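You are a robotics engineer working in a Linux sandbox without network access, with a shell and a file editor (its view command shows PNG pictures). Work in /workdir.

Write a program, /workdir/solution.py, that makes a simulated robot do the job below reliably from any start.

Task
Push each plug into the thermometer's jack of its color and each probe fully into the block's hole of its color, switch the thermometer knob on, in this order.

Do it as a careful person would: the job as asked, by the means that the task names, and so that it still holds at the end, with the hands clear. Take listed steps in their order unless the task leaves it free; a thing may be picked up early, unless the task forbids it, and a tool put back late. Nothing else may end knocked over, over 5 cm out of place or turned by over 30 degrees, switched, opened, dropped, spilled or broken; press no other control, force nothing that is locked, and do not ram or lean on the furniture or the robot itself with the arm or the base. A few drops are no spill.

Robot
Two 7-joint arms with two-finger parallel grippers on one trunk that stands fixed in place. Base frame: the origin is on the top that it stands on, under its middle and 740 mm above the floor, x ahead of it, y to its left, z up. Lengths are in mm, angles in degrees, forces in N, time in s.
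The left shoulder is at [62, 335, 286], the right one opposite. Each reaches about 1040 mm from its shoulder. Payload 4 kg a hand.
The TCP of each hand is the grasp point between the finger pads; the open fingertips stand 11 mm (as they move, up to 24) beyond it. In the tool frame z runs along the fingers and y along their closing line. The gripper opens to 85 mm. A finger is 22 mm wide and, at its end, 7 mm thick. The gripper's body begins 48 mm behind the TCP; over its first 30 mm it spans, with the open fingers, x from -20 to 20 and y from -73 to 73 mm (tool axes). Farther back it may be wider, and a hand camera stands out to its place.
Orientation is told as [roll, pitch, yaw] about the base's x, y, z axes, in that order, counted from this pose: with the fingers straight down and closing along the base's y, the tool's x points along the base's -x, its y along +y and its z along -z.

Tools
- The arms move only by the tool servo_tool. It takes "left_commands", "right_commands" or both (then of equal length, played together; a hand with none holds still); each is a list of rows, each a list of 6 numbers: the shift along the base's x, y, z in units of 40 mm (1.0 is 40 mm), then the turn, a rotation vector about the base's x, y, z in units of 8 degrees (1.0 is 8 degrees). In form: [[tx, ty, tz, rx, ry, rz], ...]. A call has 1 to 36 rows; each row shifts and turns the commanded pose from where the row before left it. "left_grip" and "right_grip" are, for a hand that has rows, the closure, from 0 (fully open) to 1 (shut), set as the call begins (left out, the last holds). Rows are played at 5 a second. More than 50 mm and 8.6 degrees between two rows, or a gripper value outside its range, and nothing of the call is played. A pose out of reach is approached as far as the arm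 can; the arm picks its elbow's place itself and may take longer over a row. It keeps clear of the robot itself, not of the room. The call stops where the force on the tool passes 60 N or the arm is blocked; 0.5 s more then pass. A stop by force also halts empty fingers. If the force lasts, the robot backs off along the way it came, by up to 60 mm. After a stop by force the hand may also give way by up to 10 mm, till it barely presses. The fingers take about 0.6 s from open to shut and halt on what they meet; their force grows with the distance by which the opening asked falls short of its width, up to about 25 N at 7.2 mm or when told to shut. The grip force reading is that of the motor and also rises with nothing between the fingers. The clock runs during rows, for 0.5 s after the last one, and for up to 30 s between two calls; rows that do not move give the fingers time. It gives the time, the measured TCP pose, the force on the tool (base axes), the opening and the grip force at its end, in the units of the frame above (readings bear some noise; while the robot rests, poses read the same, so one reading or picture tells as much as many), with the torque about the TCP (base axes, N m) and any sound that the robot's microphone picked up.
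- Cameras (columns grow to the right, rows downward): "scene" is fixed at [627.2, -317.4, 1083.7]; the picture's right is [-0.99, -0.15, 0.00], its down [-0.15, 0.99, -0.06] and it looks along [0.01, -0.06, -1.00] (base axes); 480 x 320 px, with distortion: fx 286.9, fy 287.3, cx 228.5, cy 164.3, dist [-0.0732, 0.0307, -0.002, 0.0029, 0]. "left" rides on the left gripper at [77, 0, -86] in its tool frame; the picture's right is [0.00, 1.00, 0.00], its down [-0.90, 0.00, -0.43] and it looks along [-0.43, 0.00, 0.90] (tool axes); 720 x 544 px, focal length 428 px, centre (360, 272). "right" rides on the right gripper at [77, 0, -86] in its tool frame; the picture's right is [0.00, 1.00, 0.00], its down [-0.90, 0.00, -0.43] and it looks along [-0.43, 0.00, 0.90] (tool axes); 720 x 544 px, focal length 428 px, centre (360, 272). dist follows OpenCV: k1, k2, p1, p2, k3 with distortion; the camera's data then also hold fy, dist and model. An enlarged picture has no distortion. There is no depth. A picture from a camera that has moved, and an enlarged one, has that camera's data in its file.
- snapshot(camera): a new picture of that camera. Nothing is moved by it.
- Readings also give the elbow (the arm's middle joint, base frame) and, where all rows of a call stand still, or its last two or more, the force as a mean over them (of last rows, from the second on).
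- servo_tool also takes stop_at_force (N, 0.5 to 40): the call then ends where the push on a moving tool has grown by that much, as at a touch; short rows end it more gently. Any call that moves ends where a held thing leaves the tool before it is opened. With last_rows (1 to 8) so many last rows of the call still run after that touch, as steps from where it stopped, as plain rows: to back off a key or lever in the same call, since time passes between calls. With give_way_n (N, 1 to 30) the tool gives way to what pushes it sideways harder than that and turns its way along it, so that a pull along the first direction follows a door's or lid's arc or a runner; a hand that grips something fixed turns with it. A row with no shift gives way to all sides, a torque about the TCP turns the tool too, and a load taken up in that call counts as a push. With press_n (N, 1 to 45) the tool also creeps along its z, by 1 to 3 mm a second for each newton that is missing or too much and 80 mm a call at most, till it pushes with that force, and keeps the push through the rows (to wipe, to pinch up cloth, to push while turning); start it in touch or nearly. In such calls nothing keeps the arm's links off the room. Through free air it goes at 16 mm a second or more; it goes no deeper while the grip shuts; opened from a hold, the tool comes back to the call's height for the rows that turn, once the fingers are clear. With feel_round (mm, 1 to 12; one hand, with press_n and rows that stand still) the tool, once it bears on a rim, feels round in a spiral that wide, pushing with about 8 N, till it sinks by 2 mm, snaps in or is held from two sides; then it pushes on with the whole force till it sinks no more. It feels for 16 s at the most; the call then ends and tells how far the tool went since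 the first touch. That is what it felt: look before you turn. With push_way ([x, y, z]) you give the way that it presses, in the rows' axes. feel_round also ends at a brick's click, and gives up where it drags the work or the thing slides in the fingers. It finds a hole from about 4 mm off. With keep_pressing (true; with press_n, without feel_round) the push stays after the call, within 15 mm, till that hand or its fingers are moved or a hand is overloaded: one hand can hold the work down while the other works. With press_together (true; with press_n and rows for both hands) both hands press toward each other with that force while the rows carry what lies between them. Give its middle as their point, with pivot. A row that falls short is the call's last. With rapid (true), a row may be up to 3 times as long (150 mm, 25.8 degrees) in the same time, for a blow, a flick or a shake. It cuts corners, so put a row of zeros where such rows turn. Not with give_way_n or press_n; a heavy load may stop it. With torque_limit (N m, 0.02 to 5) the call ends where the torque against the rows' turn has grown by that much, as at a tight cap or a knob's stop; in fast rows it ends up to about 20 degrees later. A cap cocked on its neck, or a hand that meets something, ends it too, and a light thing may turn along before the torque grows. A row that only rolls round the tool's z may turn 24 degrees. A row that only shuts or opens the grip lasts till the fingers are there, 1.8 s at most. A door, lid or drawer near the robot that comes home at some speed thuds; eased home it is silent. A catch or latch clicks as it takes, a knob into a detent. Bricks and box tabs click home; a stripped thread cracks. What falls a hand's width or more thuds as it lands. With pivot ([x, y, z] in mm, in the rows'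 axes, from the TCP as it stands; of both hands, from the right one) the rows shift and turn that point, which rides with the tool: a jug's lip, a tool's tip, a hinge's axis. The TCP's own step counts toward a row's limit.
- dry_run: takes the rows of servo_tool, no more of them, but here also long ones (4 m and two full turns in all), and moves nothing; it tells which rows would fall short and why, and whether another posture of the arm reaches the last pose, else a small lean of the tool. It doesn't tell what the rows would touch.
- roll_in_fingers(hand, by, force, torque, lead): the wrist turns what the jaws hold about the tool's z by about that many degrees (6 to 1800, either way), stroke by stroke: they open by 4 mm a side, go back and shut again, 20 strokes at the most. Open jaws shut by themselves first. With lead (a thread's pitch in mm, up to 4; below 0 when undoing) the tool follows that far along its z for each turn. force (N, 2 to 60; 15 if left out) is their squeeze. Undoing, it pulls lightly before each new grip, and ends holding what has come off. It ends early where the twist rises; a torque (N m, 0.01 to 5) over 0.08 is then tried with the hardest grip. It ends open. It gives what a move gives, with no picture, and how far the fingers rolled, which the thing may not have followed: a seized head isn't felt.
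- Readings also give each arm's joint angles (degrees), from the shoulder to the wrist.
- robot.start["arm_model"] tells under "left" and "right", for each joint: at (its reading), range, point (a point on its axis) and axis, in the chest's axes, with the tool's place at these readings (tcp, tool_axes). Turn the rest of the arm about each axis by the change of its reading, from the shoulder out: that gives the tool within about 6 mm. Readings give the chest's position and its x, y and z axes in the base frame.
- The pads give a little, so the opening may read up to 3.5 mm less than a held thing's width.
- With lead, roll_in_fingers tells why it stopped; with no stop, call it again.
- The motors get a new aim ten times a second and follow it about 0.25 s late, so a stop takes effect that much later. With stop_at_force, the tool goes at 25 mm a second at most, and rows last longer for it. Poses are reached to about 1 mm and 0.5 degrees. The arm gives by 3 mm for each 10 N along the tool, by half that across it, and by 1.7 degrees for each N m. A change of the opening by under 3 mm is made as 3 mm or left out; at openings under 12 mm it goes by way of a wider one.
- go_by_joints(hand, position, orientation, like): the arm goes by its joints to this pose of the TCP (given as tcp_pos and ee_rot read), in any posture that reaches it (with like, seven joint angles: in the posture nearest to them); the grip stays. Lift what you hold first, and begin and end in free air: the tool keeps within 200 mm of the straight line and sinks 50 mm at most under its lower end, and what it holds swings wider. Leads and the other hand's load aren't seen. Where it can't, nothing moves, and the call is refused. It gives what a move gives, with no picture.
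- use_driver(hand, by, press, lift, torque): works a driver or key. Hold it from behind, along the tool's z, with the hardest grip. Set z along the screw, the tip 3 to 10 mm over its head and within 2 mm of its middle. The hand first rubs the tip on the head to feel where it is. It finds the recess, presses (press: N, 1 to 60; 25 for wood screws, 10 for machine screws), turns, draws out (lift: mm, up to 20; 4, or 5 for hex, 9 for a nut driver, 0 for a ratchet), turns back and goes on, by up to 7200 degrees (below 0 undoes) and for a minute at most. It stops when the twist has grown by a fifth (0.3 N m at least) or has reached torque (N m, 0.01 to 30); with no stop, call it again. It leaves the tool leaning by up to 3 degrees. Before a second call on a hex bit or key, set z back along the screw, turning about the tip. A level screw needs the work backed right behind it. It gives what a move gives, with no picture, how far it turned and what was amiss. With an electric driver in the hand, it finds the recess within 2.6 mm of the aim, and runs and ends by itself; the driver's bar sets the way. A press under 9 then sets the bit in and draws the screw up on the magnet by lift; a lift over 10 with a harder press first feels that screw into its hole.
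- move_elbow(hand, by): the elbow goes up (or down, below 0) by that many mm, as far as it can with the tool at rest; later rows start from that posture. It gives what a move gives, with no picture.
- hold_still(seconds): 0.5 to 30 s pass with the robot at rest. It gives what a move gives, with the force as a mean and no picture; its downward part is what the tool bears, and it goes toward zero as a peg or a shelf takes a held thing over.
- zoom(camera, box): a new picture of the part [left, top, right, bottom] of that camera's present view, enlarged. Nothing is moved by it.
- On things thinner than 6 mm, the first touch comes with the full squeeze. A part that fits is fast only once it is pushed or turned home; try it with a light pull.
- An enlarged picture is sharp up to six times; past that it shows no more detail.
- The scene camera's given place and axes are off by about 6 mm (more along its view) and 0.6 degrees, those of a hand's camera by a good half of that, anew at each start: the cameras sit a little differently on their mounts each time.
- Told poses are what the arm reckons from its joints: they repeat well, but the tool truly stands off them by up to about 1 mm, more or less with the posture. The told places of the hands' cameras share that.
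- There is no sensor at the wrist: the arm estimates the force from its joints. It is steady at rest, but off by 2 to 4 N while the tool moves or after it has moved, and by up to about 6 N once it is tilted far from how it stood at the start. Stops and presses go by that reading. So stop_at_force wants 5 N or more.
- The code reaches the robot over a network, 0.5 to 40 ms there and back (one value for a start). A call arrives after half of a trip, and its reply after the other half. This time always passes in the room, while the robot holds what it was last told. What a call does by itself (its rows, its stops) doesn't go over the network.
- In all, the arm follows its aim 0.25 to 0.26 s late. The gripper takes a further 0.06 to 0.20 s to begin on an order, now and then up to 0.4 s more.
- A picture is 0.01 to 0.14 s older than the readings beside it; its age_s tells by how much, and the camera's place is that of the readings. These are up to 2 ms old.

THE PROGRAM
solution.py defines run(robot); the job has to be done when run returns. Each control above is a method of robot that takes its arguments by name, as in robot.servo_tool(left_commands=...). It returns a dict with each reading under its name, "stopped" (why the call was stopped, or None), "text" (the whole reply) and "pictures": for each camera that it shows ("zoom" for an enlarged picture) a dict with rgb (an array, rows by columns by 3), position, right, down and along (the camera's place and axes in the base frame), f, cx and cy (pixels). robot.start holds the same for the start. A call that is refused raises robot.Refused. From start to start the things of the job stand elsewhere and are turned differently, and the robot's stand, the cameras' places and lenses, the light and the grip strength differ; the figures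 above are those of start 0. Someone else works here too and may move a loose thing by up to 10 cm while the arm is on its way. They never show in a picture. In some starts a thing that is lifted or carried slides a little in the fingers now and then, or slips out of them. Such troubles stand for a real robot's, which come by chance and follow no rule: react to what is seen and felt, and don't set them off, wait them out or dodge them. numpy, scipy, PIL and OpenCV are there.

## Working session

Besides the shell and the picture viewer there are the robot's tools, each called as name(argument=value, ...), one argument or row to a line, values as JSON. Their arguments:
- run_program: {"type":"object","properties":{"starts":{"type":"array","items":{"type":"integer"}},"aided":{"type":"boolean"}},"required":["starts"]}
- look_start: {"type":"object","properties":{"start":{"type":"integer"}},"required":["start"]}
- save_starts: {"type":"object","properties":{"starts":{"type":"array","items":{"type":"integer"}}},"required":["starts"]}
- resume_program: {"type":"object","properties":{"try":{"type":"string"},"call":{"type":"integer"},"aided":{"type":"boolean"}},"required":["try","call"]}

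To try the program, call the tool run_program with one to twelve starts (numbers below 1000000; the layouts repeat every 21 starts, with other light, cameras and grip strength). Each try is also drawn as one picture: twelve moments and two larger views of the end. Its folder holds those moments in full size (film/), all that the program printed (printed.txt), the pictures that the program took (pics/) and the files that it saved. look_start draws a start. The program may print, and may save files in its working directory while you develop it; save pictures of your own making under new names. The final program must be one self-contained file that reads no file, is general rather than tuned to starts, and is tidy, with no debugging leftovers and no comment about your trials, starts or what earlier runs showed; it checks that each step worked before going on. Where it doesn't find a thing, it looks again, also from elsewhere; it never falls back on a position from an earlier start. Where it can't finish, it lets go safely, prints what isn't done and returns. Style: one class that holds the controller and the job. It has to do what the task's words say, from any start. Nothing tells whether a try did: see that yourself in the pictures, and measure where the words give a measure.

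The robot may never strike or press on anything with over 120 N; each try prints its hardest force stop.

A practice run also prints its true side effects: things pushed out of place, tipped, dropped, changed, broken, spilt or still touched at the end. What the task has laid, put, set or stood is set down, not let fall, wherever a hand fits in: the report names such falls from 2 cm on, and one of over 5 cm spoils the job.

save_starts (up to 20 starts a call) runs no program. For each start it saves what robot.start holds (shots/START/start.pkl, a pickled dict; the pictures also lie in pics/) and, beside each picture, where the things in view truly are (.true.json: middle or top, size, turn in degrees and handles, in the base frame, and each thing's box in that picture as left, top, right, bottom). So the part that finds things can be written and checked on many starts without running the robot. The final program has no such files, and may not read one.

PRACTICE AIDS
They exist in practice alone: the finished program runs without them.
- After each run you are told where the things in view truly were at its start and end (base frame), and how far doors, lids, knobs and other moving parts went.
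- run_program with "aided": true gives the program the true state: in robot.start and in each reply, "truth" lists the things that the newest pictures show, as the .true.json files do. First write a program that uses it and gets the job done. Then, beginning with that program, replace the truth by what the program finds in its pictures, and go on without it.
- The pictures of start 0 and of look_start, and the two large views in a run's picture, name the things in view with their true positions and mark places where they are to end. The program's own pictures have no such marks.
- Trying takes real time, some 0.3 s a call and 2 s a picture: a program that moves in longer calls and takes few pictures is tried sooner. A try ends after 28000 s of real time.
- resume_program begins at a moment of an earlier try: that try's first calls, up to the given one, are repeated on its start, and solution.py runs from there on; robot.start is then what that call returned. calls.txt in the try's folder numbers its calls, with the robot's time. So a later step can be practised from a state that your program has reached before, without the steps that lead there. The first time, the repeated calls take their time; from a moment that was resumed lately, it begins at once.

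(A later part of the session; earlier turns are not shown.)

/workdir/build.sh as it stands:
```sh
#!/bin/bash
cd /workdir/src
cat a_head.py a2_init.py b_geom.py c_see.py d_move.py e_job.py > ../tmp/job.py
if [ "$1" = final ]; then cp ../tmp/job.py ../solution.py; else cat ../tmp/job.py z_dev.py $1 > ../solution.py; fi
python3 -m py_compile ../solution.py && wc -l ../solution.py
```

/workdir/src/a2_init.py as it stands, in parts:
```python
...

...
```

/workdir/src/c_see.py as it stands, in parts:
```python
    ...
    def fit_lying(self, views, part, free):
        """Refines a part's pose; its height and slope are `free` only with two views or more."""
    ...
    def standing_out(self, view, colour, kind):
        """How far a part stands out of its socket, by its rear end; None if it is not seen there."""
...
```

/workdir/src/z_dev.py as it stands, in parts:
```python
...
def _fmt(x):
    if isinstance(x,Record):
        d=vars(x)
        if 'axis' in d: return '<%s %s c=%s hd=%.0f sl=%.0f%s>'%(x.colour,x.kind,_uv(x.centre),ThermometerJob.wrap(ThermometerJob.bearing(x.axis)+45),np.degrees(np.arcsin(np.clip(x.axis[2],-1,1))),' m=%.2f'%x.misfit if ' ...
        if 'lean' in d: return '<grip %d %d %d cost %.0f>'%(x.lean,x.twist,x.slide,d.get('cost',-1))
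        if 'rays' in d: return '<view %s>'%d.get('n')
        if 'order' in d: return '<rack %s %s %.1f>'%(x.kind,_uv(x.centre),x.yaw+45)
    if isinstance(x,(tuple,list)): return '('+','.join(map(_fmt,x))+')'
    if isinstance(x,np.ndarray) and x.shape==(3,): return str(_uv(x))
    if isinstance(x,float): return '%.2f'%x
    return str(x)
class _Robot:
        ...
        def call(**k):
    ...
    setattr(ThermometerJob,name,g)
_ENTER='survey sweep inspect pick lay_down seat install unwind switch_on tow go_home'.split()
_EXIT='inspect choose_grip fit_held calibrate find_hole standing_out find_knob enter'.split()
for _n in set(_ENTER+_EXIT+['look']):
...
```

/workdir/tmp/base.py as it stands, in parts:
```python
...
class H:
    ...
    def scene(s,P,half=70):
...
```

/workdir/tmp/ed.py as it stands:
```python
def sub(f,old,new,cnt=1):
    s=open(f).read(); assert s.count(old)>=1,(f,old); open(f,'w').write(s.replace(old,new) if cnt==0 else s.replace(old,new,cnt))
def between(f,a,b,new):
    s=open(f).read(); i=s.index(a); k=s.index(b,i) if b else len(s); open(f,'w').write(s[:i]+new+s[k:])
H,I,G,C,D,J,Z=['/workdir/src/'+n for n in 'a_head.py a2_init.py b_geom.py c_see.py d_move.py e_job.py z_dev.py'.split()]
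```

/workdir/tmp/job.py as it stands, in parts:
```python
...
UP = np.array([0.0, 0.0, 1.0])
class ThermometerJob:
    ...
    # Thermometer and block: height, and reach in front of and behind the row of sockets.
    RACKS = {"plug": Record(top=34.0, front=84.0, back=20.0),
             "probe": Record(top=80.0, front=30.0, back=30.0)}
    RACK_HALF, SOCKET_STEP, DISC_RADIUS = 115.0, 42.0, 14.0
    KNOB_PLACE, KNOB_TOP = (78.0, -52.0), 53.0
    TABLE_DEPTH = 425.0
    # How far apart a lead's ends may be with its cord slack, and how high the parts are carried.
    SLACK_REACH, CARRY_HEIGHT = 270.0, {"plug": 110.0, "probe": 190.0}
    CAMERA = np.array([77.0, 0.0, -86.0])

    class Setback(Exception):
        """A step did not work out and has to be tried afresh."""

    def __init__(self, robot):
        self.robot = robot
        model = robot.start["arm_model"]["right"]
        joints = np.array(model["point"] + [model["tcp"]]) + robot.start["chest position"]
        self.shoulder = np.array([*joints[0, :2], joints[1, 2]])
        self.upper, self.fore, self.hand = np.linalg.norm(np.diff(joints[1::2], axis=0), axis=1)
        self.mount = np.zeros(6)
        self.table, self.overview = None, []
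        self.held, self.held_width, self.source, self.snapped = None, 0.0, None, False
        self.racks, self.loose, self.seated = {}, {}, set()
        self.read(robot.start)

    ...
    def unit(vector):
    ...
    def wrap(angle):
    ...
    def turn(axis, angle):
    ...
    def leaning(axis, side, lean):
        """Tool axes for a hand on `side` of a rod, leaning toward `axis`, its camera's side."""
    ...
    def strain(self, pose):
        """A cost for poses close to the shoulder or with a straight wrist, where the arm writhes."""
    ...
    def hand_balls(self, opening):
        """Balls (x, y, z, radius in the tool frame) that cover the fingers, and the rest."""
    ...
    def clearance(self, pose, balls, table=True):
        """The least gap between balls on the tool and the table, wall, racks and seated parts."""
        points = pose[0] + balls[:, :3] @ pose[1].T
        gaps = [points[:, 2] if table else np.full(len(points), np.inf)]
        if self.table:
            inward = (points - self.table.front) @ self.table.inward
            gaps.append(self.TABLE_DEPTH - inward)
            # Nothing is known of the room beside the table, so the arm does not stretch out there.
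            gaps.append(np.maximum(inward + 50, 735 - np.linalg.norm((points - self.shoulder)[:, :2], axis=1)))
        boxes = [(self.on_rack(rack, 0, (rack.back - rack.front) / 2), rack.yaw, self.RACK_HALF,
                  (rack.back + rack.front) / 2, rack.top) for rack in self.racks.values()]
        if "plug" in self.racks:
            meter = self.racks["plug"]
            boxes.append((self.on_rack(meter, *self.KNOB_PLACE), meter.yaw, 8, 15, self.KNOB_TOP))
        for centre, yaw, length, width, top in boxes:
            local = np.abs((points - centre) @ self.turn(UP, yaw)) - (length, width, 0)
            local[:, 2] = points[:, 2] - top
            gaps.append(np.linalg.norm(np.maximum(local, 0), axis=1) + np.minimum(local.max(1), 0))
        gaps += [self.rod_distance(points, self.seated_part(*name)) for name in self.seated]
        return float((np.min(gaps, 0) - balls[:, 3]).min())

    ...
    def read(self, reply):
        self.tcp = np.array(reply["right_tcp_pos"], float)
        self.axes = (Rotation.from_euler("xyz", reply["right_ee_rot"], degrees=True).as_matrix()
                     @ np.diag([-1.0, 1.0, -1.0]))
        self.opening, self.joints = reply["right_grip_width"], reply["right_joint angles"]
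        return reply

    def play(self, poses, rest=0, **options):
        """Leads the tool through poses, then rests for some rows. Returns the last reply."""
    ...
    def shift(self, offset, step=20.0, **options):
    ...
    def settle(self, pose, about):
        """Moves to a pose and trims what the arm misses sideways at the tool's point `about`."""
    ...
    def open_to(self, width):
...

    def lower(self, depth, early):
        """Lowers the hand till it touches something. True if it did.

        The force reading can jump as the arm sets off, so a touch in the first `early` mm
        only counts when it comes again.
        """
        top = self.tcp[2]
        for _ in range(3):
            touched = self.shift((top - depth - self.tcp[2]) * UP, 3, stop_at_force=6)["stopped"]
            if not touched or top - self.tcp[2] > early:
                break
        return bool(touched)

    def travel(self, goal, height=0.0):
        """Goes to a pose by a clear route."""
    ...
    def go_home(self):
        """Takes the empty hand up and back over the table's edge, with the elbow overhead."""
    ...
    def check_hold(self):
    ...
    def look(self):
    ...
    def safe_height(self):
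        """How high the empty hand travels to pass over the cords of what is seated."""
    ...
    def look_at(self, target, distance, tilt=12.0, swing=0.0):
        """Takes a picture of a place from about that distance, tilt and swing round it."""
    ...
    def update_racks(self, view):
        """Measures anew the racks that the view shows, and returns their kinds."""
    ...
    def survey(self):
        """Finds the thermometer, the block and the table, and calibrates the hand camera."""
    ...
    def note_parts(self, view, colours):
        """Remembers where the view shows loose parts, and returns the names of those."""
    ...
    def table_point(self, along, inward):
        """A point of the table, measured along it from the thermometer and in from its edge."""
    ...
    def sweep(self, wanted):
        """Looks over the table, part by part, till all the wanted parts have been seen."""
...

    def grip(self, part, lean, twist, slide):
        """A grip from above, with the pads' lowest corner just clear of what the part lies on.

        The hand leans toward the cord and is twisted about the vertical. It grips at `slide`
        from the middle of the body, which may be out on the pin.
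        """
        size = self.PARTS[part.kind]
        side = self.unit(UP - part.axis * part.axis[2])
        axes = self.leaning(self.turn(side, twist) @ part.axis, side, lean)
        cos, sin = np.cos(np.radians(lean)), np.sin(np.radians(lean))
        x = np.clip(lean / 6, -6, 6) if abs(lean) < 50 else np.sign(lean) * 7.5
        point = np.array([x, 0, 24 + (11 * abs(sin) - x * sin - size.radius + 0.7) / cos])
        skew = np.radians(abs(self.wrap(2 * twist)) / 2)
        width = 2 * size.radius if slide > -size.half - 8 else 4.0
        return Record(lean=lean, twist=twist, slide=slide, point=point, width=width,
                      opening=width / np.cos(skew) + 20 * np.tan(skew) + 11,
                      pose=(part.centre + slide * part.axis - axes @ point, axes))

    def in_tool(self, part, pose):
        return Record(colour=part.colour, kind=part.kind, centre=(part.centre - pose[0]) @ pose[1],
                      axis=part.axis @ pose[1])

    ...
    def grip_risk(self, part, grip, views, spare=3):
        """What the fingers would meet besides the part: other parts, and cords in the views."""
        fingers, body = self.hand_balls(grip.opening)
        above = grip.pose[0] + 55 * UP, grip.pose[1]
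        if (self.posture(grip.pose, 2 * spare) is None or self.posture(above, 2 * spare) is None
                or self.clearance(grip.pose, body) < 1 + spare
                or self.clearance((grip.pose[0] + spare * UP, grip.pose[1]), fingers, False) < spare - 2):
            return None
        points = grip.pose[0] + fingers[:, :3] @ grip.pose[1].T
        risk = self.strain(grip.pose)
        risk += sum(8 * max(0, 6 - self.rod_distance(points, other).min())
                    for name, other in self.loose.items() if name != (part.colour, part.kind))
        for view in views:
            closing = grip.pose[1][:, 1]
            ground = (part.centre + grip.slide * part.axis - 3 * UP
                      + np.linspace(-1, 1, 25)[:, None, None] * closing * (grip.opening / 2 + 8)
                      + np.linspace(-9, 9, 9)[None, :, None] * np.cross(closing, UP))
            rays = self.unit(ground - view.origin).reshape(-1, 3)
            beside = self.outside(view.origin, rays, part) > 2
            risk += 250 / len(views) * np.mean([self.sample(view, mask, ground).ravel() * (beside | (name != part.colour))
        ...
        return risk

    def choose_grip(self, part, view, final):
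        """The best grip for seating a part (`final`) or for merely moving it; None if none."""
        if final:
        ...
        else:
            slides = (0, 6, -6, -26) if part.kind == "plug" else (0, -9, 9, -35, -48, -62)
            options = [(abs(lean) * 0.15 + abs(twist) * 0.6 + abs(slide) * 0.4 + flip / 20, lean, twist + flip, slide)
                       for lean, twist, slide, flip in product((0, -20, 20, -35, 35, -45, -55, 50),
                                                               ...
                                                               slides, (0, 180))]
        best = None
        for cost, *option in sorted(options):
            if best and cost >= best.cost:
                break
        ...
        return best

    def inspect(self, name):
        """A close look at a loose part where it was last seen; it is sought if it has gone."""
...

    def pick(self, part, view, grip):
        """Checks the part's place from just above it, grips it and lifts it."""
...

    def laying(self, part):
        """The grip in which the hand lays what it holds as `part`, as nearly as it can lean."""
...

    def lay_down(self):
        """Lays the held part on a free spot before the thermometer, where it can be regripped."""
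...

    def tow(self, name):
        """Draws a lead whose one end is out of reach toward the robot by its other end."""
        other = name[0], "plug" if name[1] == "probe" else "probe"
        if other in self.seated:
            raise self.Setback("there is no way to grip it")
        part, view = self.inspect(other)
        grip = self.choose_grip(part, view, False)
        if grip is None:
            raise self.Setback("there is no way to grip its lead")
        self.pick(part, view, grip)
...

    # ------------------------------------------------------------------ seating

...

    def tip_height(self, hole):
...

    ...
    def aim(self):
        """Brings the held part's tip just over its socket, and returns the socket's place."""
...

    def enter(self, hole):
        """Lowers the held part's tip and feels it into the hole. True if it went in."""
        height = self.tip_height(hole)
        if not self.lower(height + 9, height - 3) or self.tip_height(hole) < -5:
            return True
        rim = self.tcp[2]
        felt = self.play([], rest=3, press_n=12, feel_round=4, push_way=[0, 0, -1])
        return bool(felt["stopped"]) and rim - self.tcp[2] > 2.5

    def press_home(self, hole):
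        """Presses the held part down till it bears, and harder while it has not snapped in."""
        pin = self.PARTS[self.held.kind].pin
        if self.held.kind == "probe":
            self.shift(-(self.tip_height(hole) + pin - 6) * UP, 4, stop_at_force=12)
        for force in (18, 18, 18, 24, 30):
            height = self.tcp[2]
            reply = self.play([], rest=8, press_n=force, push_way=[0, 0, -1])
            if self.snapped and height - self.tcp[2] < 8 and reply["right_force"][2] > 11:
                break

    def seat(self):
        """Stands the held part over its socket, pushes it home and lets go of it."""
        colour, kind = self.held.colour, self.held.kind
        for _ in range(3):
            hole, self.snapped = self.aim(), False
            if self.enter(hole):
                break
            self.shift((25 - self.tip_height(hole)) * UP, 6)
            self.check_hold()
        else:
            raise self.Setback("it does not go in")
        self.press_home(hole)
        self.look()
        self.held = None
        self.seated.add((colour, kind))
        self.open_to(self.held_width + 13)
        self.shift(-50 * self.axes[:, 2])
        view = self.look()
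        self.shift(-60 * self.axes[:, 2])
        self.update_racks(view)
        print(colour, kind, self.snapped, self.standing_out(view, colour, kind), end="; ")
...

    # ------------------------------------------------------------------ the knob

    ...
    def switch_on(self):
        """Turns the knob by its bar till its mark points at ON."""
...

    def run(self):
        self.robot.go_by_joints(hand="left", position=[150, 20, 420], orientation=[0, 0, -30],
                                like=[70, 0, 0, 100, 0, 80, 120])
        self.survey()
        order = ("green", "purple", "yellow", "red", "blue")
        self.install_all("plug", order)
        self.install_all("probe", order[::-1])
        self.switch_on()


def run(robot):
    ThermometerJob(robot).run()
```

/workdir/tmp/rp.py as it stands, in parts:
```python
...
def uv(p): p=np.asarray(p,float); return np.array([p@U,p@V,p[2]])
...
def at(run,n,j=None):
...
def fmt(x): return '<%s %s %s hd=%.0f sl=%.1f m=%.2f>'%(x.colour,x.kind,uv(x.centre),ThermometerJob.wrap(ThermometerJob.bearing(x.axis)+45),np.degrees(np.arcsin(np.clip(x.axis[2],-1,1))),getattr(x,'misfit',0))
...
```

```bash
cd /workdir; python3 tmp/t7.py 2>/dev/null | cut -c1-150 | head -24; python3 - <<'E'
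import cv2,glob,numpy as np
ims=[cv2.imread(glob.glob(f'/workdir/shots/{s}/pics/*scene.png')[0]) for s in (0,8,16)]
cv2.imwrite('/workdir/tmp/a.png',np.hstack(ims))
E
```

```text
{'range': [[-175.0, 175.0], [-126.0, 126.0], [-175.0, 175.0], [2.0, 145.0], [-175.0, 175.0], [-117.0, 117.0], [-175.0, 175.0]]}
420.81222653340296 314.426986755272 309.5004038769578
0 knob 783 159 g(460,112|91) p(549,146|86) y(903,156|87) r(984,137|86) b(1084,179|104) []
1 knob 788 145 g(491,222|89) p(559,153|89) y(909,219|108) r(987,127|96) b(1102,223|100) []
2 knob 783 154 g(470,214|104) p(559,112|72) y(897,148|93) r(980,201|108) b(1087,159|95) []
3 knob 778 129 g(465,164|87) p(547,177|94) y(919,235|100) r(979,158|89) b(1097,269|63) []
4 knob 783 142 g(465,151|103) p(552,132|104) y(898,165|99) r(983,140|93) b(1069,201|98) []
5 knob 788 139 g(476,244|106) p(561,252|92) y(903,159|94) r(979,151|91) b(1095,226|123) []
6 knob 790 142 g(474,223|111) p(564,156|84) y(899,180|91) r(975,200|99) b(1099,267|71) []
7 knob 782 141 g(469,245|110) p(547,171|95) y(895,249|87) r(984,166|88) b(1065,143|96) []
8 knob 783 142 g(465,151|93) p(566,133|94) y(897,148|90) r(975,189|100) b(1071,258|119) []
9 knob 781 156 g(459,153|102) p(552,122|97) y(894,120|101) r(984,240|88) b(1088,204|124) []
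10 knob 775 147 g(477,165|91) p(554,127|97) y(899,186|100) r(980,117|94) b(1081,165|85) []
11 knob 792 119 g(472,151|115) p(561,195|90) y(901,167|89) r(985,179|89) b(1095,123|88) ['probe block']
12 knob 776 141 g(454,202|95) p(537,180|98) y(896,156|94) r(981,158|94) b(1098,245|63) []
13 knob 783 142 g(475,283|116) p(554,170|95) y(892,194|101) r(985,187|87) b(1070,165|88) []
14 knob 786 135 g(476,206|89) p(568,234|90) y(943,95|66) r(996,240|94) b(1051,163|89) []
15 knob 786 145 g(466,162|115) p(552,186|98) y(916,190|94) r(997,233|96) b(1100,198|101) []
16 knob 783 160 g(465,151|101) p(559,120|88) y(940,110|77) r(989,252|93) b(1051,201|120) []
17 knob 782 156 g(482,252|75) p(533,130|105) y(895,198|102) r(986,221|97) b(1080,202|111) []
18 knob 783 106 g(467,262|93) p(532,120|73) y(897,148|90) r(976,167|92) b(1087,221|112) []
19 knob 780 120 g(479,260|109) p(540,182|108) y(905,156|114) r(991,160|89) b(1068,155|99) []
20 knob 788 143 g(460,162|100) p(551,172|105) y(905,246|114) r(983,144|87) b(1091,111|79) []
```

View /workdir/tmp/a.png

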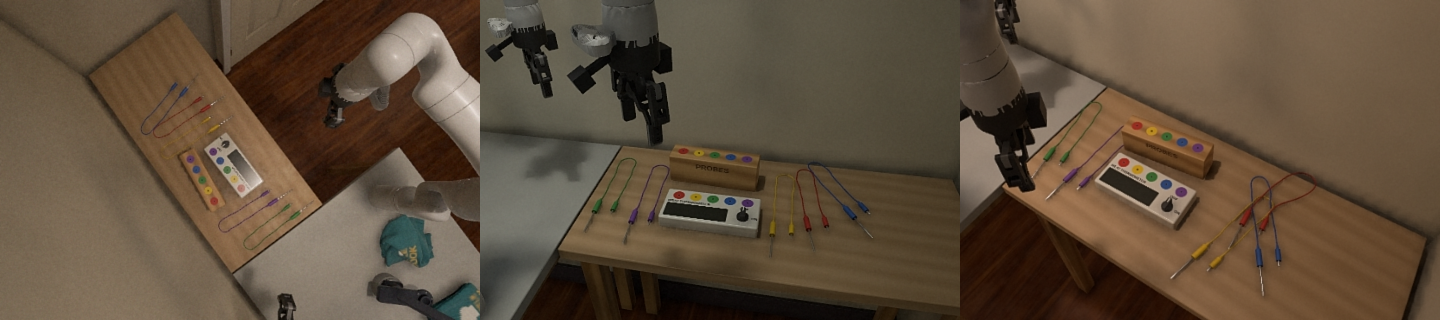

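```bash
cd /workdir; python3 - <<'E'
import sys; sys.path.insert(0,'tmp')
from ed import *
sub(D,'np.maximum(inward + 50, 735','np.maximum(inward + 110, 735')
sub(D,'''        self.opening, self.joints = reply["right_grip_width"], reply["right_joint angles"]
''','''        self.opening, self.joints = reply["right_grip_width"], reply["right_joint angles"]
        self.force = np.array(reply["right_force"], float)
''')
sub(D,'''    def lower(self, depth''','''    def ease_off(self):
        """Takes back a press, which otherwise outlasts its call."""
        self.play([], rest=6, press_n=4, push_way=[0, 0, -1])

    def lower(self, depth''')
sub(I,"self.racks, self.loose, self.seated = {}, {}, set()","self.racks, self.loose, self.seated, self.missed = {}, {}, set(), []")
sub(H,'''    CAMERA = np.array([77.0, 0.0, -86.0])
''','''    CAMERA = np.array([77.0, 0.0, -86.0])
    # A part that sticks in its socket is rocked through these tilts: away from the hand, and sideways.
    ROCKING = ((1.5, 0), (4, 0), (7, 0), (2, 2.5), (2, -2.5), (-2, 0), (-5, 0), (1.5, 0))
''')
between(J,'    def grip(self','    def in_tool','''    def grip(self, part, lean, twist, slide, roll=0):
        """A grip from above, with the pads' lowest corner just clear of what the part lies on.

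        The hand leans toward the cord, is twisted about the vertical and rolled about the part.
        It grips at `slide` from the middle of the body, which may be out on the pin.
        """
        size = self.PARTS[part.kind]
        side = self.unit(UP - part.axis * part.axis[2])
        along = self.turn(side, twist) @ part.axis
        axes = self.leaning(along, self.turn(along, roll) @ side, lean)
        skew = np.radians(abs(self.wrap(2 * twist)) / 2)
        width = 2 * size.radius if slide > -size.half - 8 else 4.0
        opening = width / np.cos(skew) + 20 * np.tan(skew) + (7 if roll else 11)
        cos, sin = np.cos(np.radians(lean)), np.sin(np.radians(lean))
        x = np.clip(lean / 6, -6, 6) if abs(lean) < 50 else np.sign(lean) * 7.5
        depth = size.radius - 0.7 - (opening / 2 + 6) * np.tan(np.radians(abs(roll)))
        point = np.array([x, 0, 24 + (11 * abs(sin) - x * sin - depth) / cos])
        return Record(lean=lean, twist=twist, slide=slide, roll=roll, point=point, width=width, opening=opening,
                      pose=(part.centre + slide * part.axis - axes @ point, axes))

''')
sub(J,'''        risk = self.strain(grip.pose)
''','''        risk = self.strain(grip.pose)
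        risk += sum(25 for spot in self.missed if np.linalg.norm(part.centre + grip.slide * part.axis - spot) < 5)
''')
between(J,'        else:\n            slides = (0, 6, -6, -26)','        best = None\n        for cost, *option','''        else:
            slides = (0, 6, -6) if part.kind == "plug" else (0, -9, 9, -35, -48, -62)
            options = [(abs(lean) * 0.15 + abs(twist) * 0.6 + abs(slide) * 0.4 + abs(roll) * 2 + flip / 20,
                        lean, twist + flip, slide, roll)
                       for lean, twist, slide, flip, roll in product(
                           (0, -20, 20, -35, 35, -45, -55, 50), (0, -15, 15, -28, 28, -40, 40, -50, 50),
                           slides, (0, 180), (0, -12, 12))
                       if not roll or abs(twist) < 20 and slide > -10]
''')
between(J,'    def pick(self','    def laying','''    def hover(self, part, view, grip):
        """Goes over a part and checks its place from there. Returns the part as it then appears."""
        self.open_to(max(grip.opening, 45))
        self.travel((grip.pose[0] + 55 * UP, grip.pose[1]), self.safe_height())
        views = [view, self.look()]
        found = self.fit_lying(views, part, True)
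        if found.misfit > 0.4:
            raise self.Setback("it no longer lies where it was seen")
        if found.centre[2] < part.centre[2] + 1.5 and abs(found.axis[2]) < 0.12:
            found = self.fit_lying(views, part, False)
        return found

    def pick(self, part, grip):
        """Grips a part from just above it and lifts it."""
        self.open_to(grip.opening)
        self.settle((grip.pose[0] + 16 * UP, grip.pose[1]), grip.point)
        if self.lower(19, 8):
            self.shift(0.7 * UP)
        self.play([], rest=4, right_grip=1.0)
        if not grip.width - 2 < self.opening < grip.width + 1.2:
            self.missed.append(part.centre + grip.slide * part.axis)
            self.open_to(grip.opening)
            self.shift(-55 * self.axes[:, 2])
            raise self.Setback("the fingers did not close on it alone")
        straight = self.grip(part, grip.lean, 180 * round(grip.twist / 180), grip.slide, grip.roll)
        self.held = self.in_tool(part, (straight.pose[0] + self.tcp - grip.pose[0], straight.pose[1]))
        self.held.centre[1], self.held_width = 0.0, grip.width
        self.source = part.centre + 60 * part.axis
        self.loose.pop((part.colour, part.kind), None)
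        self.shift(45 * UP, 12)
        self.check_hold()

    def take(self, name, for_seating):
        """Finds a part and picks it up. Returns whether the grip serves for seating it,
        or None where it cannot be gripped."""
        part, view = self.inspect(name)
        for _ in range(3):
            final = for_seating and self.choose_grip(part, view, True)
            grip = final or self.choose_grip(part, view, False)
            if grip is None:
                return None
            seen, part = part, self.hover(part, view, grip)
            grip = self.grip(part, grip.lean, grip.twist, grip.slide, grip.roll)
            if np.linalg.norm(part.centre - seen.centre) < 6 and self.grip_risk(part, grip, [], 0) is not None:
                self.pick(part, grip)
                return bool(final)
        raise self.Setback("it lies otherwise than it seemed")

''')
between(J,'    def tow(self','    # ------------------------------------------------------------------ seating','''    def tow(self, name):
        """Draws a lead whose one end is out of reach toward the robot by its other end."""
        other = name[0], "plug" if name[1] == "probe" else "probe"
        if other in self.seated or self.take(other, False) is None:
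            raise self.Setback("there is no way to grip it")
        self.lay_down()
        self.loose.pop(name, None)

''')
between(J,'    def enter(self','    # ------------------------------------------------------------------ the knob','''    def enter(self, hole):
        """Lowers the held part's tip and feels it into the hole. True if it went in."""
        height, inside = self.tip_height(hole), -3.5 if self.held.kind == "plug" else -6.5
        if not self.lower(height + 9, height - 3) or self.tip_height(hole) < inside:
            return True
        rim = self.tcp[2]
        self.play([], rest=3, press_n=10, feel_round=4, push_way=[0, 0, -1])
        return self.tip_height(hole) < inside and rim - self.tcp[2] > 2.5

    def press_home(self, hole, force, unloaded):
        """Presses the held part down, yielding to side forces, and rocks it while it sticks."""
        pin, share = self.PARTS[self.held.kind].pin, 1.0 if self.held.kind == "plug" else 0.5
        if self.tip_height(hole) > 12 - pin:
            self.shift(-(self.tip_height(hole) + pin - 6) * UP, 4, stop_at_force=12)
        ahead = self.unit(self.axes[:, 2] * (1, 1, 0))
        tilts = [share * (pitch * np.cross(UP, ahead) + roll * ahead) for pitch, roll in self.ROCKING]
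        rocked = np.zeros(3)
        for _ in range(16):
            spin = Rotation.from_rotvec(tilts[0] - rocked, degrees=True).as_matrix()
            give = np.clip((self.force - unloaded) * (0.4, 0.4, 0), -1.5, 1.5)
            pose, rocked, height = (hole + spin @ (self.tcp - hole) + give, spin @ self.axes), tilts[0], self.tcp[2]
            self.play(self.between((self.tcp, self.axes), pose, np.zeros(3), 2, 1.5), rest=5,
                      press_n=force + unloaded[2], push_way=[0, 0, -1])
            if self.force[2] - unloaded[2] < 0.7 * force or self.snapped and height - self.tcp[2] > 2:
                continue
            if self.snapped or len(tilts) == 1 or self.tip_height(hole) < -pin - 4:
                break
            tilts.pop(0)
        self.ease_off()

    def release(self):
        """Lets go of a part in its socket and draws back. Returns how far it stands out, if seen."""
        name, self.held = (self.held.colour, self.held.kind), None
        self.seated.add(name)
        self.open_to(self.held_width + 13)
        self.shift(10 * UP)
        self.shift(-45 * self.axes[:, 2])
        view = self.look()
        self.update_racks(view)
        return self.standing_out(view, *name)

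    def seat(self):
        """Stands the held part over its socket, pushes it home and lets go of it."""
        name = self.held.colour, self.held.kind
        for _ in range(3):
            hole, self.snapped, unloaded = self.aim(), False, self.force
            if self.enter(hole):
                self.press_home(hole, 16, unloaded)
                if self.snapped or self.standing_out(self.look(), *name) is not None:
                    break
            self.ease_off()
            self.shift((28 - self.tip_height(hole)) * UP, 6)
            self.check_hold()
        else:
            raise self.Setback("it does not go in")
        for force in (19, 23, None):
            held, axes = self.held, self.axes
            home = self.tcp - (self.tip_height(hole) + self.PARTS[held.kind].pin) * UP
            out = self.release()
            print(*name, self.snapped, out, end="; ")
            if (out is None or out < 3) if self.snapped else (out is not None and out < 2):
                self.shift(-60 * self.axes[:, 2])
                return
            if out is None or force is None:
                break
            self.settle((home + out * UP, axes), np.zeros(3))
            unloaded = self.force
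            self.play([], rest=4, right_grip=1.0)
            self.held = held
            self.press_home(hole, force, unloaded)
        self.seated.remove(name)
        self.shift(-60 * self.axes[:, 2])
        raise self.Setback("it does not go home")

    def install(self, name):
        """Seats one part, after laying it down in a better place where that is needed."""
        self.open_to(85)
        self.sweep([name])
        for _ in range(4):
            final = self.take(name, True)
            if final:
                return self.seat()
            if final is None:
                self.tow(name)
            else:
                self.lay_down()
        raise self.Setback("it does not come to lie well")

    def recover(self):
        """After a setback, lays down what the hand still holds."""
        if self.held and self.opening > 0.6 * self.held_width:
            self.lay_down()
        self.held = None

    def install_all(self, names):
        """Seats the parts in turn. One that fails twice waits till the others are done."""
        for _ in range(3):
            for name, _ in product(names, range(2)):
                if name not in self.seated:
                    try:
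                        self.install(name)
                    except self.Setback as trouble:
                        print(f"The {name[0]} {name[1]}: {trouble}.")
                        self.recover()
        if not self.seated.issuperset(names):
            raise self.Setback("a part could not be seated")

    def lead_order(self):
        """The colours, side by side and from the thermometer outward, so that no cord is drawn
        over a plug that still lies on the table."""
        meter = self.racks["plug"]
        self.sweep([(colour, "plug") for colour in meter.order])
        along = {colour: (part.centre - meter.centre) @ self.table.along
                 for kind in ("probe", "plug") for (colour, other), part in self.loose.items() if other == kind}
        return sorted(meter.order, key=lambda colour: (along.get(colour, np.inf) > 0, abs(along.get(colour, np.inf))))

''')
between(J,'    def run(self):','def run(robot)','''    def run(self):
        self.robot.go_by_joints(hand="left", position=[150, 20, 420], orientation=[0, 0, -30],
                                like=[70, 0, 0, 100, 0, 80, 120])
        self.survey()
        order = self.lead_order()
        self.install_all([(colour, "plug") for colour in order])
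        self.install_all([(colour, "probe") for colour in reversed(order)])
        self.switch_on()
        self.go_home()


''')
sub(Z,"_ENTER='survey sweep inspect pick","_ENTER='survey sweep inspect hover pick")
sub(Z,"standing_out find_knob enter'","standing_out find_knob enter hover lead_order'")
sub(Z,"'<grip %d %d %d cost %.0f>'%(x.lean,x.twist,x.slide,","'<grip %d %d %d r%d cost %.0f>'%(x.lean,x.twist,x.slide,x.roll,")
E
cat > src/x_order.py <<'E'

_run0=ThermometerJob.run
def _run(self):
    _run0(self); self.look_at(self.table_point(0,230),330,10)
ThermometerJob.run=_run
E
./build.sh x_order.py; cat > tmp/t24.py <<'E'
from rp import *
import time
j,v=at('011_start8',22); j.missed=[]; j.note_parts(v,j.COLOURS); p=j.loose['purple','plug']
t=time.time(); g=j.choose_grip(p,v,False); print(fmt(p),g and (g.lean,g.twist,g.slide,g.roll,g.cost,g.point),time.time()-t)
for roll in (0,-12,12):
  for lean in (0,20,-20):
    g=j.grip(p,lean,0,-6,roll); f,b=j.hand_balls(g.opening); print(roll,lean,'%.1f %.1f'%(j.clearance(g.pose,b),j.clearance(g.pose,f)),uv(g.pose[0]))
E
python3 tmp/t24.py
```

```text
1288 ../solution.py
<purple plug [565.3 136.1   6. ] hd=94 sl=0.0 m=0.05> (20, 15, 0, -12, np.float32(36.0), array([ 3.3,  0. , 25.3])) 0.15110015869140625
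0 0 -8.2 0.5 [565.7 130.1  24.7]
0 20 -7.7 1.7 [565.4 134.2  27. ]
0 -20 -8.5 1.7 [566. 126.  27.]
-12 0 1.6 1.0 [561.1 129.8  27.5]
-12 20 3.2 2.1 [560.3 135.   29.8]
-12 -20 2.3 2.1 [561.  124.5  29.8]
12 0 -12.1 1.0 [570.3 130.4  27.5]
12 20 -11.9 0.7 [570.4 135.7  29.8]
12 -20 -12.5 0.7 [571.1 125.1  29.8]
```

```bash
cd /workdir && ls && ls src tmp | head -80 && wc -l src/*.py && cat build.sh
```

```text
__pycache__
build.sh
pics
runs
shots
solution.py
src
start0
tmp
src:
a2_init.py
a_head.py
b_geom.py
c_see.py
d_move.py
e_job.py
x_order.py
z_dev.py

tmp:
a.png
b.png
base.py
c3.py
col.py
col2.py
e1.py
e2.py
ed.py
exp_head.py
heldset.py
hist.py
job.py
kin.py
l.txt
lg.py
lib.py
mont.py
ov.py
pv.py
rk.py
rp.py
seats.py
t1.py
t2.py
t20.py
t21.py
t22.py
t23.py
t24.py
t3.py
t4.py
t5.py
t6.py
t7.py
t8.py
tk.py
tv.py
tv2.py
tv3.py
   15 src/a2_init.py
   40 src/a_head.py
   41 src/b_geom.py
  372 src/c_see.py
  320 src/d_move.py
  431 src/e_job.py
    5 src/x_order.py
   64 src/z_dev.py
 1288 total
#!/bin/bash
cd /workdir/src
cat a_head.py a2_init.py b_geom.py c_see.py d_move.py e_job.py > ../tmp/job.py
if [ "$1" = final ]; then cp ../tmp/job.py ../solution.py; else cat ../tmp/job.py z_dev.py $1 > ../solution.py; fi
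python3 -m py_compile ../solution.py && wc -l ../solution.py
```

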